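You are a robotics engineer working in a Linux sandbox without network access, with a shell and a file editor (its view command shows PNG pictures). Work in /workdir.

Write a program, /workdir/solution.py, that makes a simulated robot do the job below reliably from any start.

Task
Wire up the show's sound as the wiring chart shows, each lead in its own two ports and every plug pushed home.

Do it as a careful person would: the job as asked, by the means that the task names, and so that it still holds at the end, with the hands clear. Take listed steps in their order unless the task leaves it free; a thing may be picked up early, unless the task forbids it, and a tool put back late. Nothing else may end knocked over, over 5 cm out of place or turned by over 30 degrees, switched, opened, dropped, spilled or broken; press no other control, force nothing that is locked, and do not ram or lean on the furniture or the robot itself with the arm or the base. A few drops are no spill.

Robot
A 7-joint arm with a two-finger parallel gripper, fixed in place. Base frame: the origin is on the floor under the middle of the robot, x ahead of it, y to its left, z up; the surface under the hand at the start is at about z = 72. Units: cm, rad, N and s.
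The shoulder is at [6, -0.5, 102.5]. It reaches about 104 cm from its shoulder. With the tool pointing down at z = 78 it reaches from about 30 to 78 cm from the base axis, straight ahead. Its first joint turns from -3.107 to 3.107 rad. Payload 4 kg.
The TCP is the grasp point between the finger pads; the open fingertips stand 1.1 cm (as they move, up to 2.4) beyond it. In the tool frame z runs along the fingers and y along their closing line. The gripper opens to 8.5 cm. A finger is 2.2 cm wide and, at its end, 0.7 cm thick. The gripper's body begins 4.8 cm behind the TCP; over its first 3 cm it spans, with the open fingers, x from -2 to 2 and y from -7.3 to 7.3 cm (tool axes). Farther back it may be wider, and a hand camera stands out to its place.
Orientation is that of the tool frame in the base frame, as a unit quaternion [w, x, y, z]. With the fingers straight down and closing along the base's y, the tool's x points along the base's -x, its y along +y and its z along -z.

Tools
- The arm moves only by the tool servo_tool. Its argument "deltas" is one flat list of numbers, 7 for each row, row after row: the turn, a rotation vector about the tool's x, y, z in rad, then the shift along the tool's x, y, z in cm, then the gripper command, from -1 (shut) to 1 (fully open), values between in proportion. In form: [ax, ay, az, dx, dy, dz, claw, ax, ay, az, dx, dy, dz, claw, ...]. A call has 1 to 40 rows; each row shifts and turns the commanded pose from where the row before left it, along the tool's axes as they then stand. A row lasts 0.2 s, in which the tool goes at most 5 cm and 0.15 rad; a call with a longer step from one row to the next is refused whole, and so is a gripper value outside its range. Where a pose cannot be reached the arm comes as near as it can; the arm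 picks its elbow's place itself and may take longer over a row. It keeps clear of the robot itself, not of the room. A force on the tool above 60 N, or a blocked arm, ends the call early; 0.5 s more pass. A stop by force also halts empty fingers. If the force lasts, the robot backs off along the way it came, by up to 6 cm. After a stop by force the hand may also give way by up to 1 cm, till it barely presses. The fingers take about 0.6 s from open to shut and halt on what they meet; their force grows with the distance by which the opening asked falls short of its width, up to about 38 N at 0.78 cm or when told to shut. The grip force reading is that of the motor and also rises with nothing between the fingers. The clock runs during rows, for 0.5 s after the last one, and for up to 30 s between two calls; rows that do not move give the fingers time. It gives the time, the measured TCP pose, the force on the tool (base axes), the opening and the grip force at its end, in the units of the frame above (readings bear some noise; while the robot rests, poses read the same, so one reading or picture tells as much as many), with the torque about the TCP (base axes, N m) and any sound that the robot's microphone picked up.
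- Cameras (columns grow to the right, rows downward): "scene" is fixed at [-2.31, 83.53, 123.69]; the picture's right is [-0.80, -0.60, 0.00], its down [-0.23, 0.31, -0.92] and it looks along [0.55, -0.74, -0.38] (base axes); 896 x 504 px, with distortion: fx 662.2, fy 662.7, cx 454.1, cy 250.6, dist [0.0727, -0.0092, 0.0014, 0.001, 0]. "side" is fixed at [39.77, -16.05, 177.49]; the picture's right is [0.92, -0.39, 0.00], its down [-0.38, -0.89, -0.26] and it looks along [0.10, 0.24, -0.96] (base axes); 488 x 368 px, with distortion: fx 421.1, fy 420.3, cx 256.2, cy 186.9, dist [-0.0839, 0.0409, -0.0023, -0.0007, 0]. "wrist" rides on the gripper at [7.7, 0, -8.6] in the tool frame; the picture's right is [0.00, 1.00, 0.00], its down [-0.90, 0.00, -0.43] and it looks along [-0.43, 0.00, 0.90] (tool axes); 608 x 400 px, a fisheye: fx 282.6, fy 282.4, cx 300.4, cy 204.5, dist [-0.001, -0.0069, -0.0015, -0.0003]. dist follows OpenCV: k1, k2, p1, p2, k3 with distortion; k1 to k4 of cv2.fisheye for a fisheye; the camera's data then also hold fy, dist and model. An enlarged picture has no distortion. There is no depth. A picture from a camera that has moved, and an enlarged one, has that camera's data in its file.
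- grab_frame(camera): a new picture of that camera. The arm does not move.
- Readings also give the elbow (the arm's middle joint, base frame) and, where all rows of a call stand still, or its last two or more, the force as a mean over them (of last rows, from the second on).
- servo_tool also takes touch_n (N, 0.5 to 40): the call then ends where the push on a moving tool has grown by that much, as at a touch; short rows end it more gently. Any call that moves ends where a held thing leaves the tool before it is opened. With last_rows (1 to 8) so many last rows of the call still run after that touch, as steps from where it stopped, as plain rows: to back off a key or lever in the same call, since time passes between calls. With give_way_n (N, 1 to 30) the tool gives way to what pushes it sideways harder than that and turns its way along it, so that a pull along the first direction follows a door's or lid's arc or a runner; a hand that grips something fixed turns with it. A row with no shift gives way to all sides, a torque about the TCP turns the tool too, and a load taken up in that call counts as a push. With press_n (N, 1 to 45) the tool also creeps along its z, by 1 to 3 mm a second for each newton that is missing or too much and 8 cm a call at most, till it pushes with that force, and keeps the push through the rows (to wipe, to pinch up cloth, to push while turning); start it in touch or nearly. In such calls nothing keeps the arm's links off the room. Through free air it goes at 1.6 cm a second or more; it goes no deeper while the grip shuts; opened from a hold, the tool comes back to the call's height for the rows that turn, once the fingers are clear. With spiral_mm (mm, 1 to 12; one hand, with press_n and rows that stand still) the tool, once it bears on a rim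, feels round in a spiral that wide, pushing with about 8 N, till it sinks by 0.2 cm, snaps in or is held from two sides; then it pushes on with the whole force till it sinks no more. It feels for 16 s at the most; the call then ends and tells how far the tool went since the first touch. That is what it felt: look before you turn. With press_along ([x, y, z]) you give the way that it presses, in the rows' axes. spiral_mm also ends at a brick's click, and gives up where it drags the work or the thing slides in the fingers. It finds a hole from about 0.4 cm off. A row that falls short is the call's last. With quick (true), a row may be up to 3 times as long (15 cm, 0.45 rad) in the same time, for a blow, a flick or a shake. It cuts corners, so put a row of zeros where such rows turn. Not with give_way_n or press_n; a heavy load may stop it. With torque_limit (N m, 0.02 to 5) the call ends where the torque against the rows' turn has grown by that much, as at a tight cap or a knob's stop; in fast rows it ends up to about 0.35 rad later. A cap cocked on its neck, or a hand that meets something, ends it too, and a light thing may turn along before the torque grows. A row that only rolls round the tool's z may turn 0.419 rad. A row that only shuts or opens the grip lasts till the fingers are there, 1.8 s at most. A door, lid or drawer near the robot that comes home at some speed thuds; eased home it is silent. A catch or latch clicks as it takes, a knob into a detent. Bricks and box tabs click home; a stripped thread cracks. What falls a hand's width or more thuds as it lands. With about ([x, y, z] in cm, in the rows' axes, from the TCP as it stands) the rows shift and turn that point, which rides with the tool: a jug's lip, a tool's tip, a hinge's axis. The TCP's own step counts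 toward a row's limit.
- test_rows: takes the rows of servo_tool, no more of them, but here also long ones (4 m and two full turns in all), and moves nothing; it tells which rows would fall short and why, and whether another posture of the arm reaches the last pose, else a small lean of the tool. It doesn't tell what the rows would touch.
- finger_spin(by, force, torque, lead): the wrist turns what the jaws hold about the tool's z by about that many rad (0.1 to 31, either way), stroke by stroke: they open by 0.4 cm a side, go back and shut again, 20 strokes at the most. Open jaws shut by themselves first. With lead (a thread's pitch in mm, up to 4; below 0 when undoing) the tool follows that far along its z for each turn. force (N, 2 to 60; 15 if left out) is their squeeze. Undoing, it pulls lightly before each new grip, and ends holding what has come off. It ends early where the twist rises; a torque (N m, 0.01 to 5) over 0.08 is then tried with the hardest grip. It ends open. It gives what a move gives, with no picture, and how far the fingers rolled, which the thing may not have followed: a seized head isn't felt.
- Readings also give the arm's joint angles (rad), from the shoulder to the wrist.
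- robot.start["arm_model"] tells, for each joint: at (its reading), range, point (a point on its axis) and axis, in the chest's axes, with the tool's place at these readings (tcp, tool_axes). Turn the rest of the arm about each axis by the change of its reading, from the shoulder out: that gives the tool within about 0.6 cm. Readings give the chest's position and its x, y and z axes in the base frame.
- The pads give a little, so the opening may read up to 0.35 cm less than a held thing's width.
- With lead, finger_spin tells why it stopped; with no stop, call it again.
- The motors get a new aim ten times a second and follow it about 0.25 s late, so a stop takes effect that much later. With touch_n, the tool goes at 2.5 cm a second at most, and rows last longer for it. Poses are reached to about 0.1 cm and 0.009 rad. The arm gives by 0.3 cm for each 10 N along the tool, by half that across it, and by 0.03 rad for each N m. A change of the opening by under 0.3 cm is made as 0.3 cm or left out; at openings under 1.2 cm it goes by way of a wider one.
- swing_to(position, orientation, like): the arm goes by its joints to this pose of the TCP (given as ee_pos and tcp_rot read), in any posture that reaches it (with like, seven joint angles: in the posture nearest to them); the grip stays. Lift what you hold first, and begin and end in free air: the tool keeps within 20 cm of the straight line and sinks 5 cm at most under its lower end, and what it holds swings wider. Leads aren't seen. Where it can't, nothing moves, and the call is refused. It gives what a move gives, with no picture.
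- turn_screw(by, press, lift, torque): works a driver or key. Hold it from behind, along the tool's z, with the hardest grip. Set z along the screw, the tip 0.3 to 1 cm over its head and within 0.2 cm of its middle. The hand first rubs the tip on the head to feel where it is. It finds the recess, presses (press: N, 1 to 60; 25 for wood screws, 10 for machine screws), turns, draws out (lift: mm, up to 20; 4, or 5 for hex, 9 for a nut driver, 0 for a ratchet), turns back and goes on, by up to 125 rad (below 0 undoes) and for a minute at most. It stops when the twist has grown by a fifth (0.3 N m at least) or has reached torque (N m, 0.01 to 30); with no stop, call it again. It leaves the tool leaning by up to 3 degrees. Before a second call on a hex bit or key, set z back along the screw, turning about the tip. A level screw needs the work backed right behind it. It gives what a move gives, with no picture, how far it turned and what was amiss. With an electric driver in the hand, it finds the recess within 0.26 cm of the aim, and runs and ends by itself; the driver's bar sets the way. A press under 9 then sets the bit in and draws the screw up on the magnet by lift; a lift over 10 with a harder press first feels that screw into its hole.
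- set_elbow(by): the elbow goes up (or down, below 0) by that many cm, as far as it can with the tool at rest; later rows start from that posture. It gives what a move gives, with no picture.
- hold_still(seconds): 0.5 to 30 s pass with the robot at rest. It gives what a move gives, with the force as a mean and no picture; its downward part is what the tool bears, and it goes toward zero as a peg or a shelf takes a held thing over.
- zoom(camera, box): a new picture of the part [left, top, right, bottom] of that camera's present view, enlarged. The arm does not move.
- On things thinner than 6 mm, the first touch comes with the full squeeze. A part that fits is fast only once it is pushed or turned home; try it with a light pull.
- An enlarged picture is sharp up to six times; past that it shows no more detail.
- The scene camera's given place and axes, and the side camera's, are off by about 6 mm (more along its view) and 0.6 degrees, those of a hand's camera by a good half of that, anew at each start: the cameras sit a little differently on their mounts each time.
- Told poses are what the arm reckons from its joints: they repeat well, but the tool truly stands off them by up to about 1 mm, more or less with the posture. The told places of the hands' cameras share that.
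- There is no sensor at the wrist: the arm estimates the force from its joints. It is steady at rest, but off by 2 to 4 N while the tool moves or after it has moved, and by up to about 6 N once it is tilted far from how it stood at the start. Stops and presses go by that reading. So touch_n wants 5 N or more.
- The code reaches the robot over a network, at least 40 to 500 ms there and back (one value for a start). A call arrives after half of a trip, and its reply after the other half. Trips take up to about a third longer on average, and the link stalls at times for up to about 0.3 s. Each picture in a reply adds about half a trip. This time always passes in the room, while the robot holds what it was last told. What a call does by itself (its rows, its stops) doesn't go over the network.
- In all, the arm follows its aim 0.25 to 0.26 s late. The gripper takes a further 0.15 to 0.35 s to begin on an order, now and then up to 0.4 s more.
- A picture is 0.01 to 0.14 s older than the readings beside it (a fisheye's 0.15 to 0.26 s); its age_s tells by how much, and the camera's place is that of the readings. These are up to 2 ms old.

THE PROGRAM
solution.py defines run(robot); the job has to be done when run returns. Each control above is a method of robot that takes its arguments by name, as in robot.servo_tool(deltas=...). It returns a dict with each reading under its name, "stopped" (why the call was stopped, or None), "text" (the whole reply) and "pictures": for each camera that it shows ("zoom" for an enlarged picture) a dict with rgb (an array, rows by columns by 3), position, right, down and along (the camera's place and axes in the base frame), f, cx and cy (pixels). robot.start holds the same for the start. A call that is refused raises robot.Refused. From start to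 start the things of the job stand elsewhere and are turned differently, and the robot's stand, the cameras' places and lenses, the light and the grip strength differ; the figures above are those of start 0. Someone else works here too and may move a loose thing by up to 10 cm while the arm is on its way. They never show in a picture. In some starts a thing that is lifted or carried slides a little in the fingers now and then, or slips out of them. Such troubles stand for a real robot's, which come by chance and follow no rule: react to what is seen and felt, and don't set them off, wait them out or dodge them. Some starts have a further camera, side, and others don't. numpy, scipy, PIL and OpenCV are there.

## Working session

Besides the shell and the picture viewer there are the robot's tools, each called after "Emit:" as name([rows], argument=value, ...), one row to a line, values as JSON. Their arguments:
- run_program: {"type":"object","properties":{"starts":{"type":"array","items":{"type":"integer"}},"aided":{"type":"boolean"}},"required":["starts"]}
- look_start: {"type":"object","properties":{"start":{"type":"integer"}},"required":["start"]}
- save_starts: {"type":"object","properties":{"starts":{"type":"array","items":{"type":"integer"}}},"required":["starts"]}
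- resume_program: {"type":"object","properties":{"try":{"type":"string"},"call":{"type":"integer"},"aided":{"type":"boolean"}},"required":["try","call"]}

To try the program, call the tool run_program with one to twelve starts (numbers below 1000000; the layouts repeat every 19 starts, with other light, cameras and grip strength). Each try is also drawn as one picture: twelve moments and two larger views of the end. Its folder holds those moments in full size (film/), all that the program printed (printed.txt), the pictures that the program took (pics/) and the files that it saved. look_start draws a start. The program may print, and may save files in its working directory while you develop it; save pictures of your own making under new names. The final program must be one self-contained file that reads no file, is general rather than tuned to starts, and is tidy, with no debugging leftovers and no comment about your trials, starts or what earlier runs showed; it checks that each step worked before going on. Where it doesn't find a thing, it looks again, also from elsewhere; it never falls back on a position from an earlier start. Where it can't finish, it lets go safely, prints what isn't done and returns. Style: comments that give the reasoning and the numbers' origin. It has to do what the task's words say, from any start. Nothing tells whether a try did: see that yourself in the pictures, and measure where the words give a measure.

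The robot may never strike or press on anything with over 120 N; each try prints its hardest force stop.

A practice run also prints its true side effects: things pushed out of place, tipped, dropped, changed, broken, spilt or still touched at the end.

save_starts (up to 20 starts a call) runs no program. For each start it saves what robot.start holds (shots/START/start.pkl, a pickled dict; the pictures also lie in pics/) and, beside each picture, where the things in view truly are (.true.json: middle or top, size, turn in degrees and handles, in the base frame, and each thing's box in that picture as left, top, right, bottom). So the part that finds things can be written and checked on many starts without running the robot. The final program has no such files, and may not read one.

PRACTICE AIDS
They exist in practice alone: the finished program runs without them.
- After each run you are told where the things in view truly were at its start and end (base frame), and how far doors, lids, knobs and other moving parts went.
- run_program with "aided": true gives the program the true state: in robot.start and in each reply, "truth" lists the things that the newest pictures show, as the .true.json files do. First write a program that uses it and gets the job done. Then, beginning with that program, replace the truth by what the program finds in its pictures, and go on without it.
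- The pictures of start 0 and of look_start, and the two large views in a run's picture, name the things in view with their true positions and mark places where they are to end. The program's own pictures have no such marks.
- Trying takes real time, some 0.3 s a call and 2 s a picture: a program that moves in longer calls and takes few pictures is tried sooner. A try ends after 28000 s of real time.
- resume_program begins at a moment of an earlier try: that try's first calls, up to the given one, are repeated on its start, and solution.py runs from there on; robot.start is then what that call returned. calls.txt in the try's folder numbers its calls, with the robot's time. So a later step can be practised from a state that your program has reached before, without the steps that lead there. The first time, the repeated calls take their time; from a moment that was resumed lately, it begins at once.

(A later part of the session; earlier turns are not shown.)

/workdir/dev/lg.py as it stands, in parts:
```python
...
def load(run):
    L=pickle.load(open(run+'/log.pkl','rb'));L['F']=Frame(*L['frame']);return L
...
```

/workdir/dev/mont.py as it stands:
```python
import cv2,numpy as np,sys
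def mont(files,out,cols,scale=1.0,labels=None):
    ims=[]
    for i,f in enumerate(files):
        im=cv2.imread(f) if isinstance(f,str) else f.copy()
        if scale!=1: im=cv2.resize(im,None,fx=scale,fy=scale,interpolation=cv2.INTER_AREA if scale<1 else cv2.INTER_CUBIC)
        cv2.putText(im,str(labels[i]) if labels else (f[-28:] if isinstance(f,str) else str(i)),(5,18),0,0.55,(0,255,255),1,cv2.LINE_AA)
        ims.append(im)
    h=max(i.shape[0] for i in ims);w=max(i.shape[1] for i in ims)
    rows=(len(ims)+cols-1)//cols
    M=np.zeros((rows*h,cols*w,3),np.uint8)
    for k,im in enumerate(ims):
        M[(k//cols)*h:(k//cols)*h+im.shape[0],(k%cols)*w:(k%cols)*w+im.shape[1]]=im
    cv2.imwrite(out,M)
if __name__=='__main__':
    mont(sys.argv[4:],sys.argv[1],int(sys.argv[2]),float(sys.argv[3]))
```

Emit:
run_program(starts=[500,501,502,503,504,505,506,507,508,509])

```text
start 500: the program ran to its end; ended at 940 s after 557 calls; force stops 0; side effects: none; picture: runs/069_start500/film.png
truly, at the start (base frame, cm): red lead middle [58.6, -34.7, 72.3]; red plug middle [43.5, -35.4, 72.6], turned -81.0 degrees; red plug middle [44.1, -39.2, 72.6], turned -81.0 degrees; blue lead middle [73.5, -24.3, 72.3]; blue plug middle [59.1, -19.4, 72.6], turned 69.0 degrees; blue plug middle [58.4, -23.1, 72.6], turned 31.0 degrees; yellow lead middle [70.7, -34.1, 72.3]; yellow plug middle [55.6, -35.3, 72.6], turned -70.0 degrees; yellow plug middle [56.4, -39.0, 72.6], turned 65.0 degrees; white lead middle [11.8, -30.7, 72.5]; white plug middle [24.6, -21.3, 72.7], turned -67.0 degrees; white plug middle [27.1, -25.5, 72.7], turned -63.0 degrees; green lead middle [13.5, -38.7, 72.3]; green plug middle [29.3, -36.8, 72.7], turned 63.0 degrees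; green plug middle [29.3, -40.6, 72.7], turned -78.0 degrees; orange lead middle [23.0, -29.4, 72.3]
truly, at the end (base frame, cm): red lead middle [66.1, -31.8, 74.0]; red plug middle [80.5, -42.3, 76.0], turned 180.0 degrees; red plug middle [51.9, -42.3, 76.0], turned 1.0 degrees; blue lead middle [60.2, -29.9, 73.8]; blue plug middle [72.5, -42.3, 76.0], turned 179.0 degrees; blue plug middle [47.5, -42.3, 76.0], turned 0.0 degrees; yellow lead middle [60.0, -28.7, 74.2]; yellow plug middle [64.5, -42.3, 76.0], turned 10.0 degrees; yellow plug middle [56.3, -42.3, 76.0], turned 3.0 degrees; white lead middle [29.4, -28.8, 75.1]; white plug middle [24.2, -43.1, 76.0], turned -5.0 degrees; white plug middle [41.5, -43.1, 76.0], turned -1.0 degrees; green lead middle [28.6, -29.1, 74.0]; green plug middle [19.4, -43.1, 76.0], turned -172.0 degrees; green plug middle [37.1, -43.1, 76.0], turned 0.0 degrees; orange lead middle [21.2, -30.1, 75.6]
All six leads are plugged in as the chart shows.

start 501: the program ran to its end; ended at 1420 s after 763 calls; force stops 0; side effects: none; picture: runs/069_start501/film.png
truly, at the start (base frame, cm): red lead middle [64.3, -28.2, 72.3]; red plug middle [49.1, -28.2, 72.6], turned -38.0 degrees; red plug middle [49.6, -32.0, 72.6], turned 75.0 degrees; blue lead middle [77.1, -16.4, 71.8]; blue plug middle [62.8, -21.2, 72.6], turned 117.0 degrees; blue plug middle [64.5, -24.6, 72.6], turned 117.0 degrees; yellow lead middle [71.9, -34.4, 72.3]; yellow plug middle [56.8, -36.1, 72.6], turned -68.0 degrees; yellow plug middle [57.7, -39.8, 72.6], turned 69.0 degrees; white lead middle [21.7, -21.5, 72.5]; white plug middle [37.4, -18.2, 72.7], turned -82.0 degrees; white plug middle [37.4, -21.7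, 72.7], turned -85.0 degrees; green lead middle [15.1, -41.1, 72.3]; green plug middle [29.9, -37.8, 72.7], turned 102.0 degrees; green plug middle [31.2, -41.4, 72.7], turned -66.0 degrees; orange lead middle [24.9, -25.0, 72.4]
truly, at the end (base frame, cm): red lead middle [66.3, -31.2, 74.3]; red plug middle [80.5, -42.3, 76.0], turned 180.0 degrees; red plug middle [51.9, -42.3, 76.0], turned -180.0 degrees; blue lead middle [60.3, -30.5, 74.1]; blue plug middle [72.5, -42.3, 76.0], turned 180.0 degrees; blue plug middle [47.5, -42.3, 76.0], turned 4.0 degrees; yellow lead middle [60.4, -28.2, 73.5]; yellow plug middle [64.5, -42.3, 76.0], turned 14.0 degrees; yellow plug middle [56.3, -42.3, 76.0], turned 19.0 degrees; white lead middle [32.7, -28.0, 73.8]; white plug middle [41.5, -43.1, 76.0], turned 171.0 degrees; white plug middle [24.2, -43.1, 76.0], turned -1.0 degrees; green lead middle [28.2, -29.2, 73.6]; green plug middle [19.4, -43.1, 76.0], turned -177.0 degrees; green plug middle [37.1, -43.1, 76.0], turned -177.0 degrees; orange lead middle [20.5, -30.2, 73.6]
A step did not work: the port can't be reached with the plug held like this.
All six leads are plugged in as the chart shows.

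start 502: the program ran to its end; ended at 962 s after 694 calls; force stops 0; side effects: none; picture: runs/069_start502/film.png
truly, at the start (base frame, cm): red lead middle [44.0, 62.0, 72.4]; red plug middle [38.7, 47.4, 72.6], turned -162.0 degrees; red plug middle [43.8, 47.1, 72.6], turned -87.0 degrees; blue lead middle [28.0, 60.9, 72.2]; blue plug middle [31.1, 46.0, 72.6], turned -161.0 degrees; blue plug middle [34.7, 47.3, 72.6], turned -161.0 degrees; yellow lead middle [42.5, 49.4, 72.3]; yellow plug middle [48.2, 35.3, 72.6], turned 33.0 degrees; yellow plug middle [51.4, 37.2, 72.6], turned 50.0 degrees; white lead middle [28.5, 12.7, 72.3]; white plug middle [30.4, 28.4, 72.7], turned 102.0 degrees; white plug middle [33.7, 27.7, 72.7], turned -8.0 degrees; green lead middle [45.5, -1.2, 72.3]; green plug middle [46.4, 14.7, 72.7], turned 145.0 degrees; green plug middle [50.1, 14.1, 72.7], turned 1.0 degrees; orange lead middle [36.7, 10.8, 72.3]
truly, at the end (base frame, cm): red lead middle [41.1, 51.2, 74.3]; red plug middle [52.3, 65.5, 76.0], turned -91.0 degrees; red plug middle [52.3, 36.9, 76.0], turned -91.0 degrees; blue lead middle [40.3, 45.1, 74.1]; blue plug middle [52.3, 57.5, 76.0], turned -92.0 degrees; blue plug middle [52.3, 32.5, 76.0], turned 91.0 degrees; yellow lead middle [39.8, 49.5, 73.5]; yellow plug middle [52.3, 49.5, 76.0], turned 98.0 degrees; yellow plug middle [52.3, 41.3, 76.0], turned 99.0 degrees; white lead middle [39.1, 17.5, 73.8]; white plug middle [53.1, 9.2, 76.0], turned -90.0 degrees; white plug middle [53.1, 26.5, 76.0], turned 90.0 degrees; green lead middle [39.1, 13.5, 73.8]; green plug middle [53.1, 4.4, 76.0], turned 53.0 degrees; green plug middle [53.1, 22.1, 76.0], turned 85.0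 degrees; orange lead middle [40.3, 5.6, 73.8]
A step did not work: the port can't be reached with the plug held like this.
A step did not work: the port can't be reached with the plug held like this.
A step did not work: the plug slipped out, or the arm was stopped.
All six leads are plugged in as the chart shows.

start 503: the program ran to its end; ended at 862 s after 546 calls; force stops 0; side effects: none; picture: runs/069_start503/film.png
truly, at the start (base frame, cm): red lead middle [53.9, 41.6, 72.3]; red plug middle [48.5, 27.4, 72.6], turned 114.0 degrees; red plug middle [52.2, 26.5, 72.6], turned 145.0 degrees; blue lead middle [45.8, 46.2, 72.3]; blue plug middle [39.8, 32.4, 72.6], turned 155.0 degrees; blue plug middle [43.4, 31.3, 72.6], turned 117.0 degrees; yellow lead middle [60.8, 41.2, 72.3]; yellow plug middle [56.8, 27.4, 72.6], turned -20.0 degrees; yellow plug middle [60.2, 25.9, 72.6], turned 145.0 degrees; white lead middle [38.1, 0.8, 72.3]; white plug middle [38.5, 16.7, 72.7], turned 1.0 degrees; white plug middle [42.2, 16.2, 72.7], turned -2.0 degrees; green lead middle [59.4, 0.2, 72.5]; green plug middle [57.8, 16.2, 72.7], turned -176.0 degrees; green plug middle [62.4, 15.7, 72.7], turned 177.0 degrees; orange lead middle [56.7, -3.0, 72.4]
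truly, at the end (base frame, cm): red lead middle [51.1, 41.0, 74.4]; red plug middle [62.3, 55.5, 76.0], turned -90.0 degrees; red plug middle [62.3, 26.9, 76.0], turned -90.0 degrees; blue lead middle [50.0, 35.6, 73.9]; blue plug middle [62.3, 47.5, 76.0], turned 93.0 degrees; blue plug middle [62.3, 22.5, 76.0], turned 93.0 degrees; yellow lead middle [48.0, 35.8, 73.9]; yellow plug middle [62.3, 39.5, 76.0], turned 93.0 degrees; yellow plug middle [62.3, 31.3, 76.0], turned -90.0 degrees; white lead middle [49.0, 7.8, 73.8]; white plug middle [63.1, -0.8, 76.0], turned 60.0 degrees; white plug middle [63.1, 16.5, 76.0], turned 88.0 degrees; green lead middle [53.1, -1.5, 74.0]; green plug middle [63.1, -5.6, 76.0], turned 89.0 degrees; green plug middle [63.1, 12.1, 76.0], turned 89.0 degrees; orange lead middle [57.4, -9.0, 73.7]
All six leads are plugged in as the chart shows.

start 504: the program ran to its end; ended at 1020 s after 551 calls; force stops 0; side effects: none; picture: runs/069_start504/film.png
truly, at the start (base frame, cm): red lead middle [64.2, -23.5, 72.3]; red plug middle [49.5, -27.2, 72.6], turned -59.0 degrees; red plug middle [50.9, -30.8, 72.6], turned 98.0 degrees; blue lead middle [56.4, -26.2, 72.6]; blue plug middle [41.9, -23.0, 72.6], turned 84.0 degrees; blue plug middle [41.7, -26.8, 72.6], turned -73.0 degrees; yellow lead middle [47.3, -35.5, 72.3]; yellow plug middle [32.3, -37.4, 72.6], turned -66.0 degrees; yellow plug middle [33.2, -41.1, 72.6], turned 67.0 degrees; white lead middle [13.3, -18.2, 72.3]; white plug middle [29.1, -19.6, 72.7], turned -99.0 degrees; white plug middle [28.3, -23.3, 72.7], turned -98.0 degrees; green lead middle [6.9, -39.2, 72.3]; green plug middle [22.5, -36.1, 72.7], turned 74.0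 degrees; green plug middle [22.8, -39.9, 72.7], turned -77.0 degrees; orange lead middle [18.7, -31.7, 72.3]
truly, at the end (base frame, cm): red lead middle [56.0, -31.4, 74.4]; red plug middle [70.5, -42.3, 76.0], turned 180.0 degrees; red plug middle [41.9, -42.3, 76.0], turned 177.0 degrees; blue lead middle [50.7, -31.1, 74.5]; blue plug middle [62.5, -42.3, 76.0], turned 2.0 degrees; blue plug middle [37.5, -42.3, 76.0], turned 0.0 degrees; yellow lead middle [50.3, -28.1, 73.7]; yellow plug middle [54.5, -42.3, 76.0], turned 7.0 degrees; yellow plug middle [46.3, -42.3, 76.0], turned 3.0 degrees; white lead middle [22.5, -28.0, 73.9]; white plug middle [31.5, -43.1, 76.0], turned -180.0 degrees; white plug middle [14.2, -43.1, 76.0], turned -180.0 degrees; green lead middle [18.3, -29.1, 73.7]; green plug middle [9.4, -43.1, 76.0], turned -180.0 degrees; green plug middle [27.1, -43.1, 76.0], turned -178.0 degrees; orange lead middle [10.7, -30.4, 73.9]
All six leads are plugged in as the chart shows.

start 505: the program ran to its end; ended at 909 s after 615 calls; force stops 0; side effects: none; picture: runs/069_start505/film.png
truly, at the start (base frame, cm): red lead middle [21.7, 38.8, 72.4]; red plug middle [32.4, 28.1, 72.6], turned -157.0 degrees; red plug middle [35.3, 32.1, 72.6], turned -115.0 degrees; blue lead middle [32.2, 35.7, 72.3]; blue plug middle [38.6, 22.7, 72.6], turned -142.0 degrees; blue plug middle [42.5, 23.9, 72.6], turned 56.0 degrees; yellow lead middle [28.8, 49.2, 72.3]; yellow plug middle [36.8, 36.9, 72.6], turned 33.0 degrees; yellow plug middle [40.0, 38.8, 72.6], turned -150.0 degrees; white lead middle [50.5, 4.3, 72.4]; white plug middle [37.1, 12.9, 72.7], turned -128.0 degrees; white plug middle [39.5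, 15.7, 72.7], turned -135.0 degrees; green lead middle [70.4, 8.7, 72.3]; green plug middle [57.4, 16.8, 72.7], turned -125.0 degrees; green plug middle [59.1, 20.2, 72.7], turned 67.0 degrees; orange lead middle [61.7, -2.2, 72.3]
truly, at the end (base frame, cm): red lead middle [28.4, 37.4, 74.2]; red plug middle [26.0, 55.0, 76.0], turned 137.0 degrees; red plug middle [46.2, 34.8, 76.0], turned 165.0 degrees; blue lead middle [33.0, 35.4, 74.6]; blue plug middle [31.7, 49.3, 76.0], turned -150.0 degrees; blue plug middle [49.3, 31.7, 76.0], turned -45.0 degrees; yellow lead middle [28.1, 38.1, 73.3]; yellow plug middle [37.3, 43.7, 76.0], turned 136.0 degrees; yellow plug middle [43.1, 37.9, 76.0], turned -51.0 degrees; white lead middle [52.6, 10.4, 73.9]; white plug middle [66.4, 15.8, 76.0], turned 135.0 degrees; white plug middle [54.2, 28.0, 76.0], turned 84.0 degrees; green lead middle [53.4, 9.2, 74.2]; green plug middle [69.8, 12.4, 76.0], turned 134.0 degrees; green plug middle [57.3, 24.9, 76.0], turned -43.0 degrees; orange lead middle [59.7, 5.4, 74.1]
All six leads are plugged in as the chart shows.

start 506: the program ran to its end; ended at 965 s after 522 calls; force stops 0; side effects: none; picture: runs/069_start506/film.png
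truly, at the start (base frame, cm): red lead middle [71.3, -29.0, 72.3]; red plug middle [57.2, -34.6, 72.6], turned 81.0 degrees; red plug middle [59.0, -37.9, 72.6], turned 100.0 degrees; blue lead middle [56.3, -20.2, 70.6]; blue plug middle [41.6, -23.3, 72.6], turned 113.0 degrees; blue plug middle [43.3, -26.9, 72.6], turned 115.0 degrees; yellow lead middle [63.0, -45.7, 72.3]; yellow plug middle [49.3, -41.4, 72.6], turned -111.0 degrees; yellow plug middle [47.7, -44.9, 72.6], turned 54.0 degrees; white lead middle [12.2, -22.8, 72.3]; white plug middle [28.1, -23.6, 72.7], turned -94.0 degrees; white plug middle [27.5, -27.3, 72.7], turned -96.0 degrees; green lead middle [19.4, -43.2, 72.3]; green plug middle [35.3, -43.1, 72.7], turned 67.0 degrees; green plug middle [34.8, -46.8, 72.7], turned -90.0 degrees; orange lead middle [18.9, -31.6, 72.3]
truly, at the end (base frame, cm): red lead middle [61.3, -36.1, 74.1]; red plug middle [75.5, -47.3, 76.0], turned 180.0 degrees; red plug middle [46.9, -47.3, 76.0], turned 179.0 degrees; blue lead middle [55.3, -35.4, 74.1]; blue plug middle [67.5, -47.3, 76.0], turned -180.0 degrees; blue plug middle [42.5, -47.3, 76.0], turned -180.0 degrees; yellow lead middle [57.4, -33.4, 73.4]; yellow plug middle [59.5, -47.3, 76.0], turned 2.0 degrees; yellow plug middle [51.3, -47.3, 76.0], turned 178.0 degrees; white lead middle [26.7, -33.8, 73.7]; white plug middle [19.2, -48.1, 76.0], turned -178.0 degrees; white plug middle [36.5, -48.1, 76.0], turned -124.0 degrees; green lead middle [24.9, -35.4, 73.7]; green plug middle [14.4, -48.1, 76.0], turned -2.0 degrees; green plug middle [32.1, -48.1, 76.0], turned -175.0 degrees; orange lead middle [15.8, -35.2, 73.9]
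All six leads are plugged in as the chart shows.

start 507: the program ran to its end; ended at 842 s after 586 calls; force stops 0; side effects: none; picture: runs/069_start507/film.png
truly, at the start (base frame, cm): red lead middle [53.4, 57.2, 72.4]; red plug middle [44.5, 43.2, 72.6], turned 3.0 degrees; red plug middle [49.7, 44.8, 72.6], turned -124.0 degrees; blue lead middle [39.3, 53.8, 72.3]; blue plug middle [34.9, 39.3, 72.6], turned 161.0 degrees; blue plug middle [38.7, 38.7, 72.6], turned 123.0 degrees; yellow lead middle [55.1, 46.5, 72.4]; yellow plug middle [52.9, 31.7, 72.6], turned 173.0 degrees; yellow plug middle [56.6, 32.0, 72.6], turned -47.0 degrees; white lead middle [35.1, 3.1, 72.3]; white plug middle [33.2, 18.9, 72.7], turned 163.0 degrees; white plug middle [37.0, 18.9, 72.7], turned 6.0 degrees; green lead middle [54.5, -1.9, 72.3]; green plug middle [50.8, 13.1, 72.7], turned -175.0 degrees; green plug middle [54.5, 14.2, 72.7], turned 19.0 degrees; orange lead middle [51.2, 7.9, 72.3]
truly, at the end (base frame, cm): red lead middle [46.2, 46.1, 74.5]; red plug middle [57.3, 60.5, 76.0], turned -90.0 degrees; red plug middle [57.3, 31.9, 76.0], turned -90.0 degrees; blue lead middle [45.2, 40.1, 74.2]; blue plug middle [57.3, 52.5, 76.0], turned 92.0 degrees; blue plug middle [57.3, 27.5, 76.0], turned 95.0 degrees; yellow lead middle [42.7, 39.3, 73.8]; yellow plug middle [57.3, 44.5, 76.0], turned -88.0 degrees; yellow plug middle [57.3, 36.3, 76.0], turned -59.0 degrees; white lead middle [44.0, 12.8, 73.7]; white plug middle [58.1, 4.2, 76.0], turned -83.0 degrees; white plug middle [58.1, 21.5, 76.0], turned 90.0 degrees; green lead middle [46.1, 6.4, 74.0]; green plug middle [58.1, -0.6, 76.0], turned 89.0 degrees;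 green plug middle [58.1, 17.1, 76.0], turned -89.0 degrees; orange lead middle [52.2, -2.2, 73.6]
All six leads are plugged in as the chart shows.

start 508: the program ran to its end; ended at 1094 s after 684 calls; force stops 0; side effects: none; picture: runs/069_start508/film.png
truly, at the start (base frame, cm): red lead middle [28.6, 70.1, 72.6]; red plug middle [32.6, 55.9, 72.6], turned -153.0 degrees; red plug middle [34.6, 56.3, 72.6], turned -152.0 degrees; blue lead middle [27.5, 68.3, 72.3]; blue plug middle [25.2, 53.3, 72.6], turned -7.0 degrees; blue plug middle [27.6, 53.3, 72.6], turned -1.0 degrees; yellow lead middle [37.6, 63.6, 72.3]; yellow plug middle [41.0, 48.7, 72.6], turned 35.0 degrees; yellow plug middle [44.2, 50.6, 72.6], turned -163.0 degrees; white lead middle [37.2, 11.7, 72.6]; white plug middle [23.6, 19.2, 72.7], turned 68.0 degrees; white plug middle [28.7, 24.3, 72.8], turned -149.0 degrees; green lead middle [46.3, 19.4, 72.3]; green plug middle [42.3, 33.3, 72.7], turned -161.0 degrees; green plug middle [45.6, 35.3, 72.7], turned 34.0 degrees; orange lead middle [32.9, 21.9, 72.3]
truly, at the end (base frame, cm): red lead middle [37.1, 60.8, 74.4]; red plug middle [47.3, 75.5, 76.0], turned 90.0 degrees; red plug middle [47.3, 46.9, 76.0], turned -90.0 degrees; blue lead middle [37.5, 55.2, 73.6]; blue plug middle [47.3, 67.5, 76.0], turned -92.0 degrees; blue plug middle [47.3, 42.5, 76.0], turned -90.0 degrees; yellow lead middle [33.2, 54.5, 74.1]; yellow plug middle [47.3, 59.5, 76.0], turned -93.0 degrees; yellow plug middle [47.3, 51.3, 76.0], turned 93.0 degrees; white lead middle [33.0, 27.6, 74.3]; white plug middle [48.1, 19.2, 76.0], turned 92.0 degrees; white plug middle [48.1, 36.5, 76.0], turned 90.0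 degrees; green lead middle [41.9, 17.4, 73.7]; green plug middle [48.1, 14.4, 76.0], turned -84.0 degrees; green plug middle [48.1, 32.1, 76.0], turned -89.0 degrees; orange lead middle [35.9, 15.4, 73.8]
All six leads are plugged in as the chart shows.

start 509: the program ran to its end; ended at 959 s after 558 calls; force stops 0; side effects: none; picture: runs/069_start509/film.png
truly, at the start (base frame, cm): red lead middle [46.1, 48.6, 72.4]; red plug middle [37.4, 35.9, 72.6], turned 149.0 degrees; red plug middle [40.8, 34.6, 72.6], turned 155.0 degrees; blue lead middle [29.2, 37.5, 72.2]; blue plug middle [36.4, 24.3, 72.6], turned -144.0 degrees; blue plug middle [39.5, 26.5, 72.6], turned -144.0 degrees; yellow lead middle [48.7, 42.4, 72.4]; yellow plug middle [48.0, 26.0, 72.6], turned 180.0 degrees; yellow plug middle [52.8, 29.5, 72.6], turned 176.0 degrees; white lead middle [28.9, 0.3, 72.3]; white plug middle [29.4, 16.2, 72.7], turned 155.0 degrees; white plug middle [33.1, 15.7, 72.7], turned -2.0 degrees; green lead middle [50.6, -11.3, 72.3]; green plug middle [47.9, 3.0, 72.7], turned -161.0 degrees; green plug middle [51.3, 4.6, 72.7], turned 29.0 degrees; orange lead middle [43.4, -1.6, 72.3]
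truly, at the end (base frame, cm): red lead middle [43.8, 42.6, 74.2]; red plug middle [52.3, 55.5, 76.0], turned 88.0 degrees; red plug middle [52.3, 26.9, 76.0], turned -72.0 degrees; blue lead middle [40.8, 34.7, 73.8]; blue plug middle [52.3, 47.5, 76.0], turned -92.0 degrees; blue plug middle [52.3, 22.5, 76.0], turned 91.0 degrees; yellow lead middle [42.8, 42.5, 73.6]; yellow plug middle [52.3, 39.5, 76.0], turned -96.0 degrees; yellow plug middle [52.3, 31.3, 76.0], turned -92.0 degrees; white lead middle [39.1, 7.6, 73.6]; white plug middle [53.1, -0.8, 76.0], turned -89.0 degrees; white plug middle [53.1, 16.5, 76.0], turned 89.0 degrees; green lead middle [39.8, 3.4, 73.6]; green plug middle [53.1, -5.6, 76.0], turned 89.0 degrees; green plug middle [53.1, 12.1, 76.0], turned 88.0 degrees; orange lead middle [40.0, -4.1, 74.1]
All six leads are plugged in as the chart shows.
```

```bash
cd /workdir; python3 dev/noses.py dev/chk/n1.png $(cd runs; ls -d 069_*); cat runs/069_start502/printed.txt; tail -3 runs/069_start502/calls.txt; ls runs/069_start502 | head
```

```text
A step did not work: the port can't be reached with the plug held like this.
A step did not work: the port can't be reached with the plug held like this.
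A step did not work: the plug slipped out, or the arm was stopped.
All six leads are plugged in as the chart shows.
682 960.6 s servo_tool
683 960.6 s zoom
684 962.0 s servo_tool
calls.txt
film
film.png
pics
printed.txt
solution.py
```

View /workdir/dev/chk/n1.png

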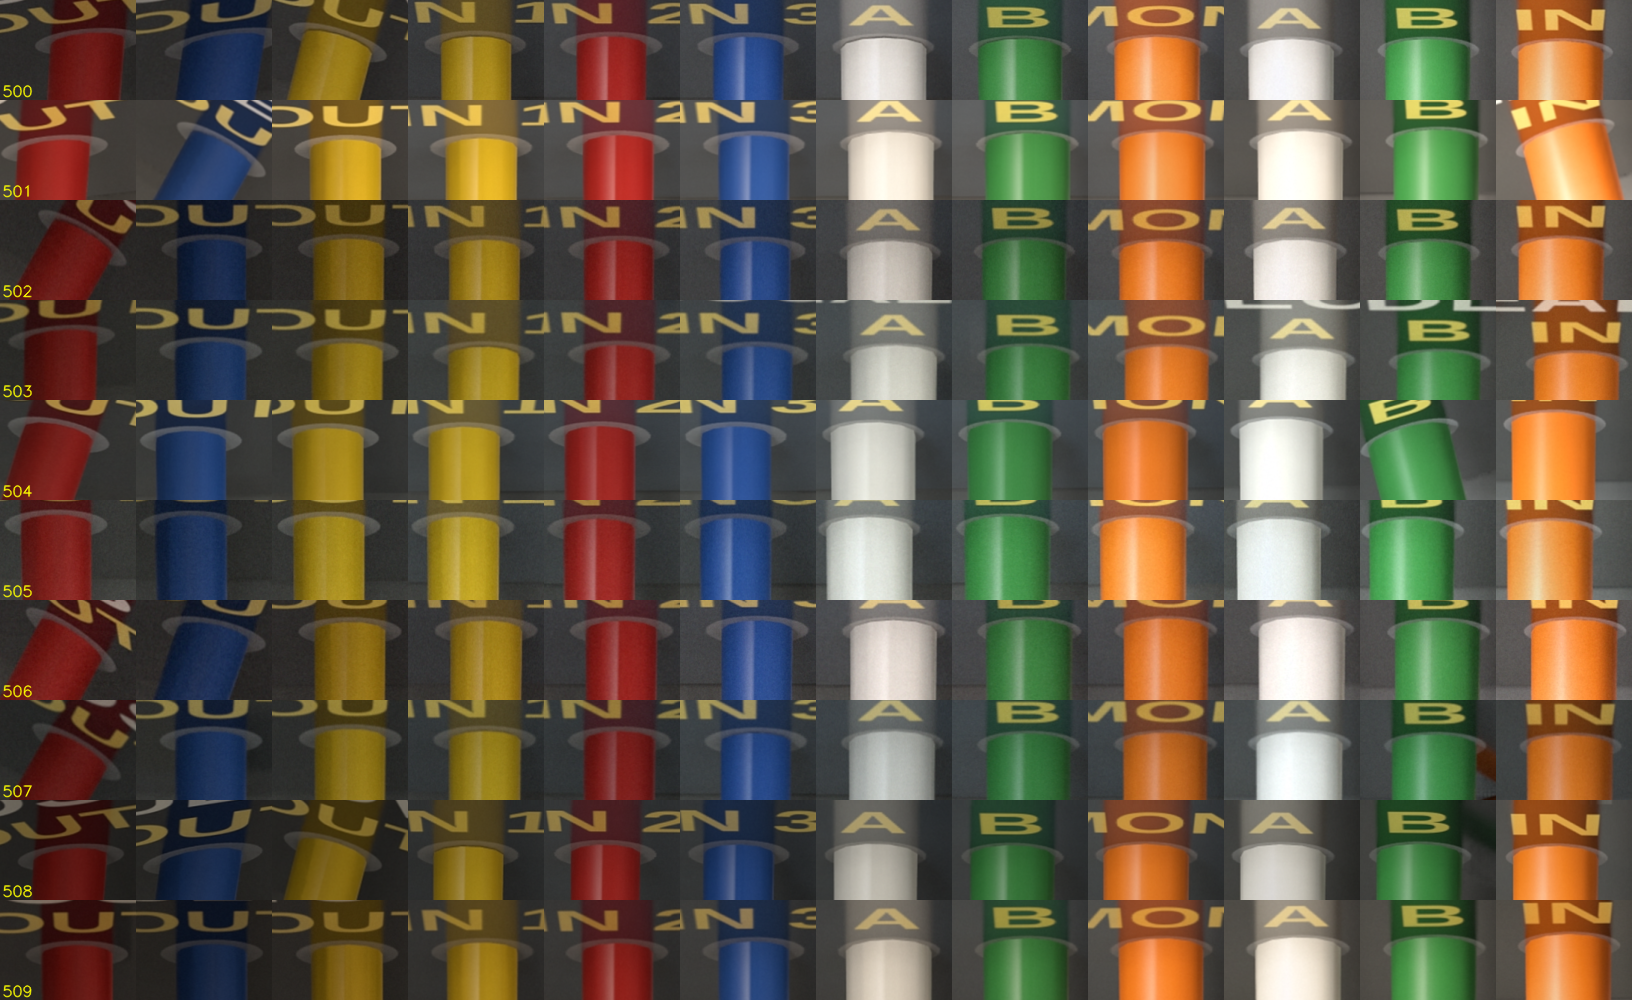

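View /workdir/runs/069_start502/film.png

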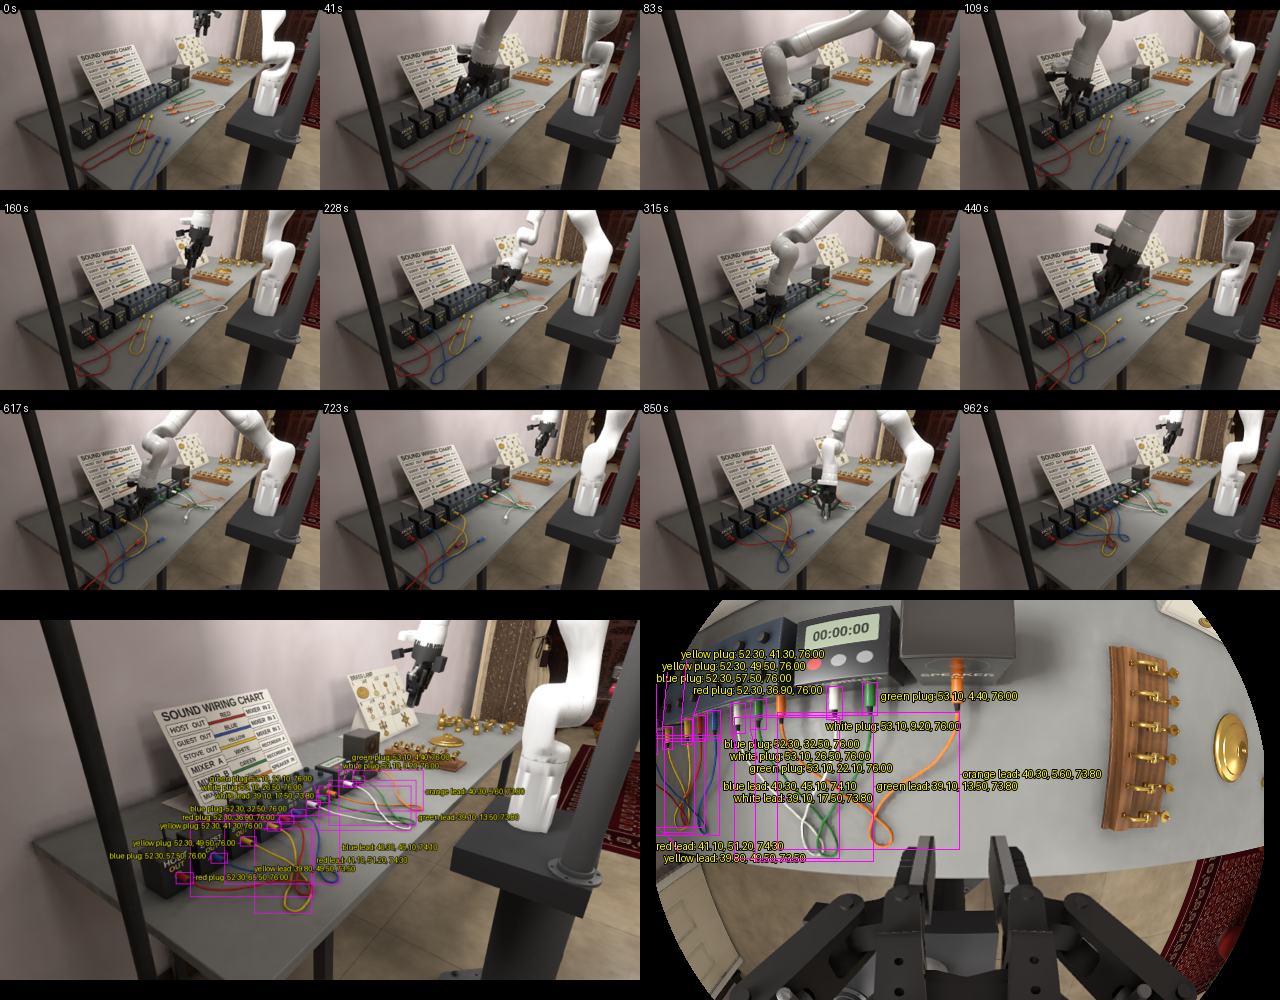

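```bash
cd /workdir; cat dev/noses.py; python3 - <<'E'
import re
L=[l.split() for l in open('/workdir/runs/069_start502/calls.txt')]
# zooms that follow a long servo call: the hand views
print(len(L)); 
import os
print(' '.join(f[:-9] for f in sorted(os.listdir('/workdir/runs/069_start502/pics')) if f.endswith('zoom.png')))
E
cat dev/handview.py | head -30
```

```text
"""noses.py out run... : the noses in the last seat picture of each port, for each run"""
import sys,glob,cv2,json,numpy as np
rows=[]
for r in sys.argv[2:]:
    fs=sorted(glob.glob(f'runs/{r}/pics/*_zoom.png'),key=lambda f:int(f.split('/')[-1].split('_')[0]))[::-1]
    picks=[]
    for f in fs:
        j=json.load(open(f.replace('.png','.json')))
        if picks and np.linalg.norm(np.array(j['position'])-picks[-1][1]['position'])<1.5: print(r,'re-push at port',13-len(picks)); continue
        picks.append((f,j))
        if len(picks)==12:break
    picks=picks[::-1]
    y=np.array(picks[4][1]['position'])-picks[8][1]['position'];y[2]=0;y/=np.linalg.norm(y);x=np.cross(y,[0,0,1])
    mid=np.array(picks[6][1]['position'])+6*x-[0,0,24]
    row=[]
    for (f,j),yy in zip(picks,(36,28,20,11.8,7.4,3,-3,-7.4,-11.8,-20.3,-25.1,-35.7)):
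        d=mid+(yy+3)*y-np.array(j['position']);d=np.array([j['right'],j['down'],j['along']])@d
        c=d[:2]/d[2]*j['f']+[j['cx'],j['cy']];s=j['f']/d[2]
        im=cv2.getRectSubPix(cv2.imread(f),(int(2.3*s),int(1.7*s)),(float(c[0]),float(c[1])+0.15*s))
        row.append(cv2.resize(im,(136,100),interpolation=cv2.INTER_AREA))
    row=np.hstack(row);cv2.putText(row,r[-3:],(2,96),0,0.5,(0,255,255),1,cv2.LINE_AA)
    rows.append(row)
cv2.imwrite(sys.argv[1],np.vstack(rows))
684
006 009 013 016 020 023 030 036 040 043 047 048 049 050 051 052 053 054 055 056 057 058 059 064 067 071 075 091 099 104 109 112 116 130 138 141 145 148 151 165 173 176 179 184 188 202 209 216 223 226 240 246 249 253 266 272 279 282 286 296 299 313 321 324 327 330 333 347 350 353 364 368 380 389 399 407 410 414 418 431 438 441 447 451 455 458 470 476 483 486 489 492 505 512 515 518 521 525 537 544 551 557 561 564 581 584 587 599 603 616 618 625 628 631 634 638 642 655 662 673 679 683 687 690 703 710 713 716 720 723 726 729 732 735 738 741 744 747
import sys;sys.path.insert(0,'dev')
from base import *
from mont import mont
L=pickle.load(open('runs/004_start0/log.pkl','rb'))
ims=[];last=None
for n,k,r in L[:8]:
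    if 'ee_pos' in r:last=r
    if n=='zoom':
        c=r['pictures']['zoom'];p,R=pose_of(last)
        # rectify on the tool plane that faces the camera
        a=0 if abs(R[:,1]@c['along'])>abs(R[:,0]@c['along']) else 1
        s=20;u,v=np.meshgrid(np.arange(-12*s,12*s)/s,np.arange(-24*s,4*s)/s)
        P=p+u[...,None]*R[:,a]+v[...,None]*R[:,2]
        m=project(c,P).astype(np.float32);im=cv2.remap(c['rgb'][...,::-1],m[...,0],m[...,1],cv2.INTER_LINEAR)
        im=(255*(im/255.)**0.6).astype(np.uint8)
        for g in range(-12,13,2):cv2.line(im,((g+12)*s,0),((g+12)*s,999),(0,0,255) if g==0 else (0,160,0),1);cv2.putText(im,str(g),((g+12)*s+2,550),0,.4,(255,0,0))
        for g in range(-24,5,2):cv2.line(im,(0,(g+24)*s),(999,(g+24)*s),(0,0,255) if g==0 else (0,160,0),1);cv2.putText(im,str(g),(2,(g+24)*s-2),0,.4,(255,0,0))
        ims.append(im);print(a,last['opening'],R.T@c['along'])
mont(ims,'dev/m1.png',4)
```

```bash
cd /workdir; python3 - <<'E'
import cv2,os,json,numpy as np
d='runs/069_start502/pics/'
fs=sorted([f for f in os.listdir(d) if f.endswith('zoom.png')],key=lambda f:int(f.split('_')[0]))
ims=[]
for f in fs:
    j=json.load(open(d+f.replace('png','json')))
    if int(f.split('_')[0])>75 and j['position'][2]<92:
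        im=cv2.resize(cv2.imread(d+f),(230,230));im=(255*(im/255.)**0.7).astype(np.uint8);cv2.putText(im,f[:3],(3,14),0,.5,(0,255,255));ims.append(im)
while len(ims)%8:ims.append(ims[0]*0)
cv2.imwrite('dev/chk/ov.png',np.vstack([np.hstack(ims[i:i+8]) for i in range(0,len(ims),8)]))
E
sed 's/(136,100)/(408,300)/; s/INTER_AREA/INTER_CUBIC/' dev/noses.py > dev/noses3.py; python3 dev/noses3.py dev/chk/n2.png 069_start500 069_start508 069_start507; python3 -c "
import cv2,numpy as np
i=cv2.imread('dev/chk/n2.png');cv2.imwrite('dev/chk/n2.png',(255*(np.hstack([i[:,816:1632],i[:,2040:2856]])/255.)**0.7).astype(np.uint8))"
```

```text
(no output)
```

View /workdir/dev/chk/ov.png

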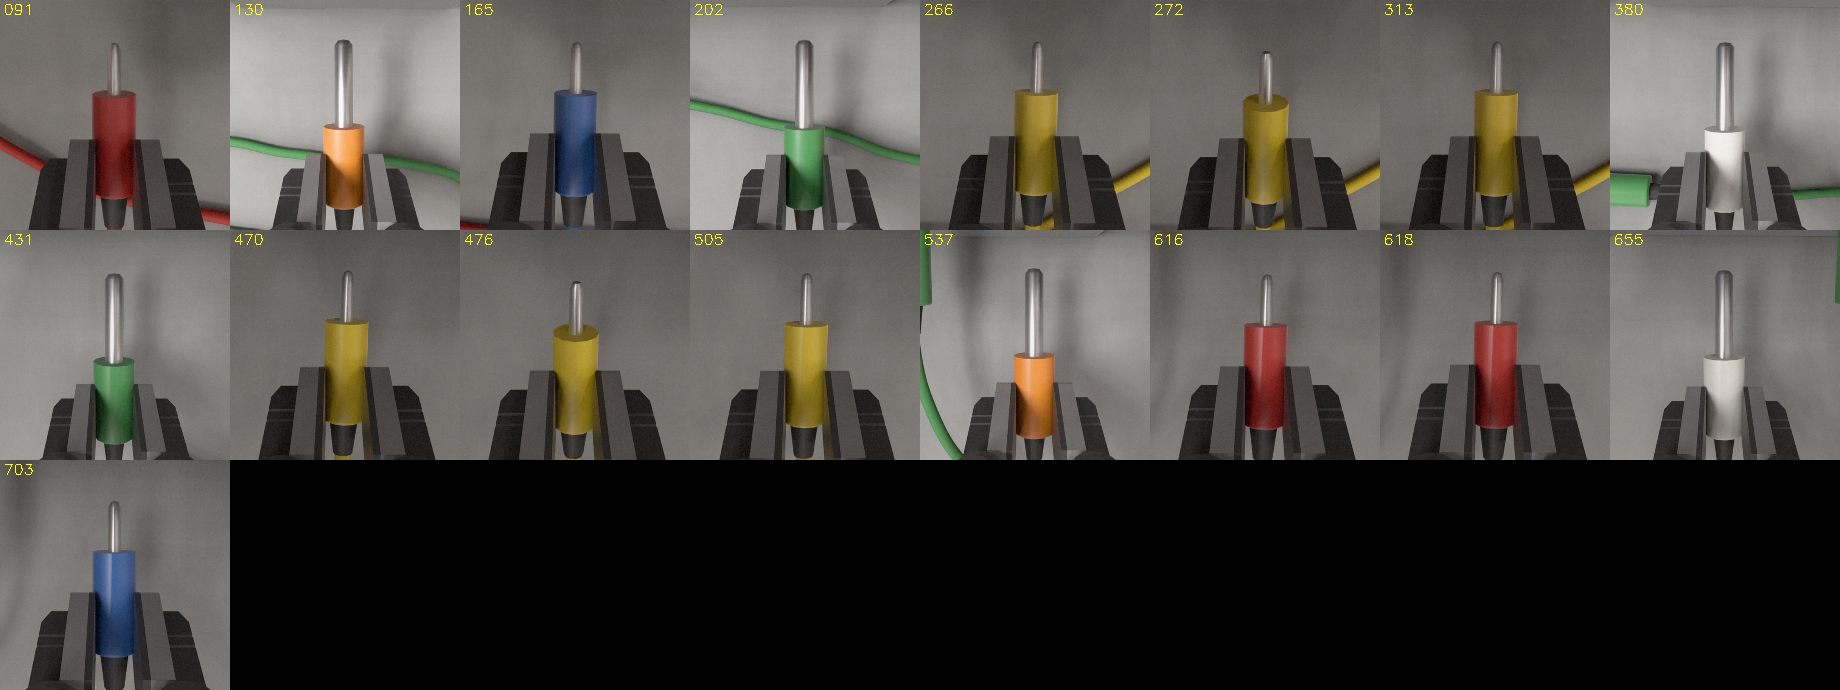

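View /workdir/dev/chk/n2.png

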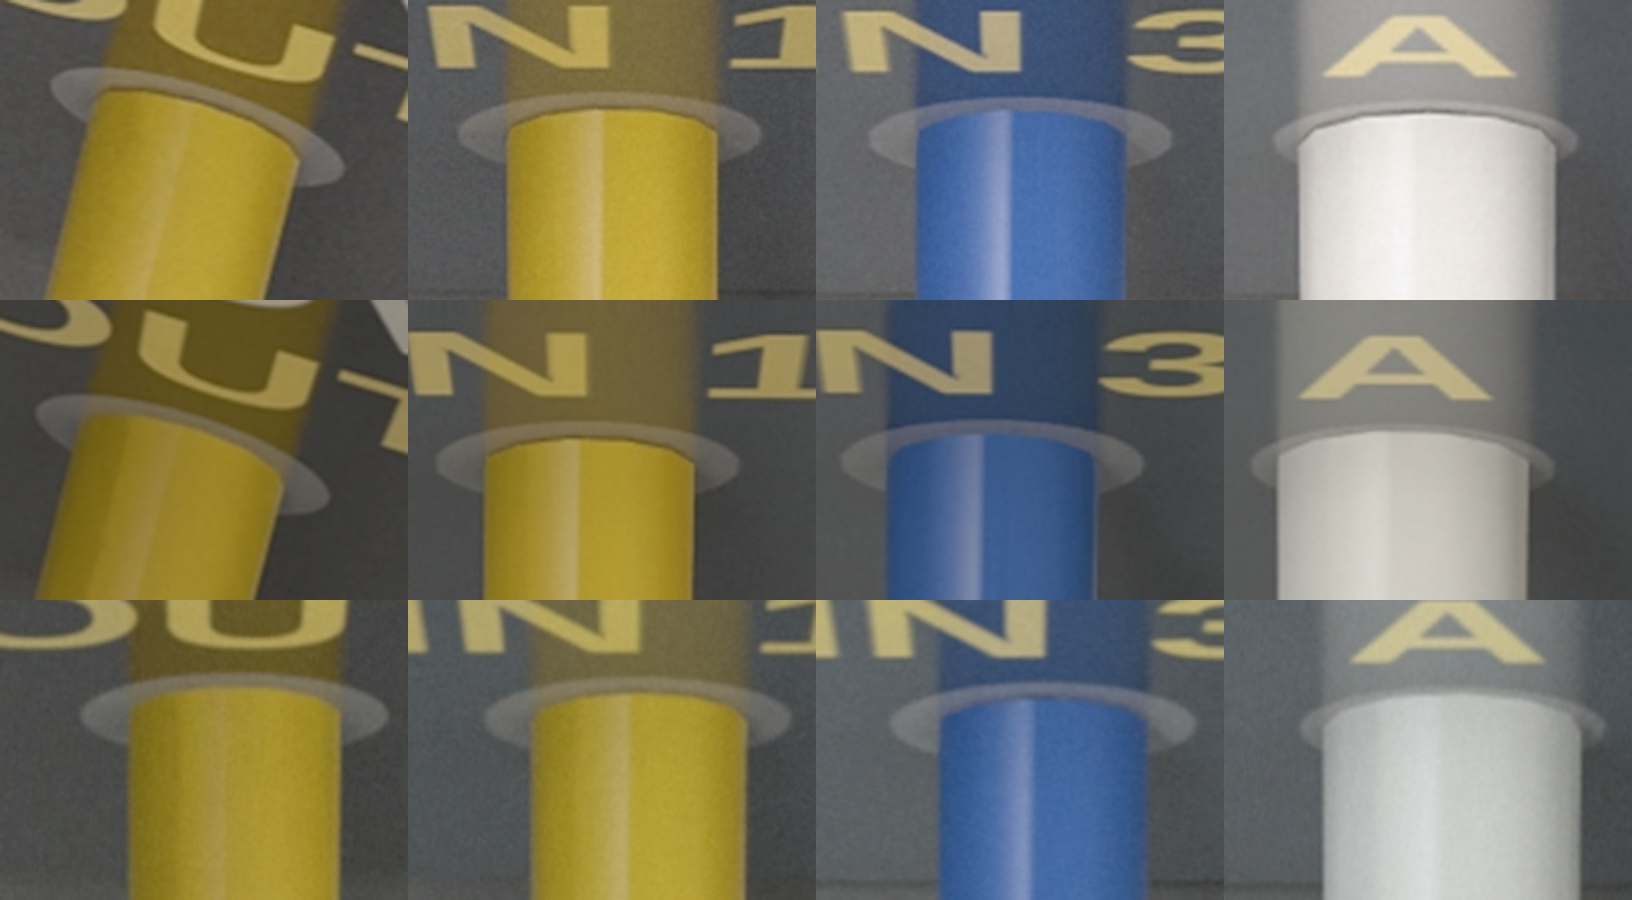

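```bash
cd /workdir; dev/build.sh dev/t5.py; cat dev/src/f_measure.py
```

```text
2108 solution.py


# ----------------------------------------------------------------------- measuring a plug

# Below these fits, what was found may be shadows or cords, and no plug or ring.
HELD_FIT, PLUGGED_FIT, RING_FIT = 0.5, 0.56, 0.35


def edge_steps(view, places, axes, width, outline):
    """The change of colour across an outline, from width cm outside it to as far inside.

    There is one guess for each of places and axes.  outline(out) gives its points, moved out
    by that much: along the axis, to the side and towards the eye.
    """
    to_eye = view.position - places
    side = unit(np.cross(axes, to_eye))
    basis = np.stack([axes, side, np.cross(side, axes)], 1)
    blur = 0.7 * width * view.f[0] / np.linalg.norm(to_eye[0])
    picture = cv2.GaussianBlur(view.rgb.astype(np.float32), (0, 0), blur)

    def colours(out):
        px = view.project(places[:, None] + outline(out) @ basis).astype(np.float32)
        return cv2.remap(picture, px, None, cv2.INTER_LINEAR, borderMode=cv2.BORDER_REPLICATE)

    return colours(-width) - colours(width)


def outline_fit(view, size, fronts, axes, width, with_pin):
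    """How well the outline of a plug lies on edges of the picture, from 0 to 1.

    fronts are guesses at the middle of the barrel's front.
    """
    r, pin_r, pin = size

    def rim(ahead, radius, degrees):
        arc = radius * heading(rad(degrees))[:, :2]
        return np.column_stack([np.full(len(degrees), ahead), arc])

    def outline(out):
        # The barrel's rear is rounded off.  The pads hide the sides but for their front end.
        sides = np.linspace(-0.55 if with_pin else -2.3, -0.1, 5)
        parts = [rim(out, r, np.linspace(35, 145, 10)),
                 rim(-BARREL - out, 0.88 * r, np.linspace(50, 130, 10)),
                 grid(sides, (-r - out, r + out), [0])]
        if with_pin:
            parts += [grid(np.linspace(0.6, pin - 0.35, 3), (-pin_r - out, pin_r + out), [0]),
                      grid([pin + out], np.linspace(-0.35, 0.35, 6) * pin_r, [0]),
                      rim(out, r, -np.array([30, 40, 50, 58, 122, 130, 140, 150]))]
        return np.concatenate(parts)

    step = np.linalg.norm(edge_steps(view, fronts, axes, width, outline), axis=-1)
    edge = step / (step + 20)       # saturates, so that no single glint decides
    if with_pin:
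        # The far half of the front rim is an edge of its own only to an eye well ahead of it.
        ahead = ((view.position - fronts) * axes).sum(-1, keepdims=True)
        shows = np.clip(ahead / 0.6 - 1, 0, 1)
        edge[:, -8:] = shows * edge[:, -8:] + (1 - shows) * 0.3
    return edge.mean(1)


def measure_hold(view, pose, hold, size):
    """The hold as this picture of the hand shows it, or None if the plug isn't made out.

    Between the pads a plug can slide two ways and pitch.  Its small freedom to the side is
    fitted too, lest it spoil the rest.
    """
    axes = tool_axes(pose)
    sight = unit((pose[:3] - view.position) @ axes + hold.front) * [1, 0, 1]
    ways = np.array([hold.at(1) - hold.front, sight, (0, 1, 0)])

    def best_of(guesses, width):
        """The best of each row of guesses (three ways, pitch, yaw), and its fit."""
        each = guesses.reshape(-1, 5)
        tilts = hold.tilt + each[:, 3]
        along = np.column_stack([np.cos(tilts), each[:, 4], np.sin(tilts)])
        fronts = placed(pose, hold.front + each[:, :3] @ ways)
        fit = outline_fit(view, size, fronts, along @ axes.T, width, True)
        # In doubt, the plug has neither pitched nor slid.
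        fit -= 0.02 * (np.minimum(np.abs(each[:, 3]) / 0.1, 1) + (each[:, :2] ** 2).sum(1))
        fit = fit.reshape(guesses.shape[:2])
        return guesses[np.arange(len(fit)), fit.argmax(1)], fit.max(1)

    # Only a sharp fit tells the pitches apart, so each is fitted by itself.
    pitches = grid([0], [0], [0], rad(np.arange(-30, 31, 2)), [0])
    slides = grid(np.linspace(-1.2, 1.2, 49), np.linspace(-0.9, 0.9, 10), (-0.04, 0.04), [0], [0])
    best, _ = best_of(pitches[:, None] + slides, 0.04)
    steps = grid(*[(0, -1, 1)] * 5) * [0.03, 0.12, 0.03, rad(0.5), 0.015]
    for scale in (1, 1, 0.7, 0.5, 0.3):
        best, fits = best_of(best[:, None] + scale * steps, 0.02)
    best, fit = best[fits.argmax()], fits.max()
    global FIT; FIT = fit
    return Hold(hold.front + best[:3] @ ways, hold.tilt + best[3]) if fit > HELD_FIT else None


def ring_place(view, port, radius):
    """Where this picture from above has the port, by its ring on either side of a barrel."""
    wing = np.linspace(-1, 1, 9) * np.arccos((radius + 0.06) / RING_R)
    side, up = heading(np.r_[wing, wing + np.pi])[:, :2].T

    def outline(out):
        # The ring is seen nearly edge on, so at its top and bottom "out" lies along the axis.
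        return np.column_stack([out * up, (RING_R + out) * side, RING_R * up])

    places = port + grid(np.linspace(-0.3, 0.3, 61), np.linspace(-0.3, 0.3, 31), [0])
    lighter = edge_steps(view, places, heading(np.zeros(len(places))), 0.025, outline).mean(-1)
    fit = (lighter / (np.abs(lighter) + 10)).mean(1)
    return places[fit.argmax()] if fit.max() > RING_FIT else port


def measure_gap(view, port, size):
    """How far a plug stands out of its port, from a picture from above; None if none is seen.

    The camera's place is off by as much as the gaps that matter, 0.1 to 0.2 cm.  Measured from
    the ring in the same picture, a gap is good to 0.04.
    """
    ring = ring_place(view, port, size[0])
    gap, aside, yaw = grid(np.arange(-0.1, size[2], 0.02), np.linspace(-0.12, 0.12, 7),
                           np.linspace(-0.12, 0.12, 7)).T
    fit = outline_fit(view, size, ring + flat(1j * aside - gap), heading(yaw), 0.04, False)
    global FIT; FIT = fit.max()
    return gap[fit.argmax()] if fit.max() > PLUGGED_FIT else None
```

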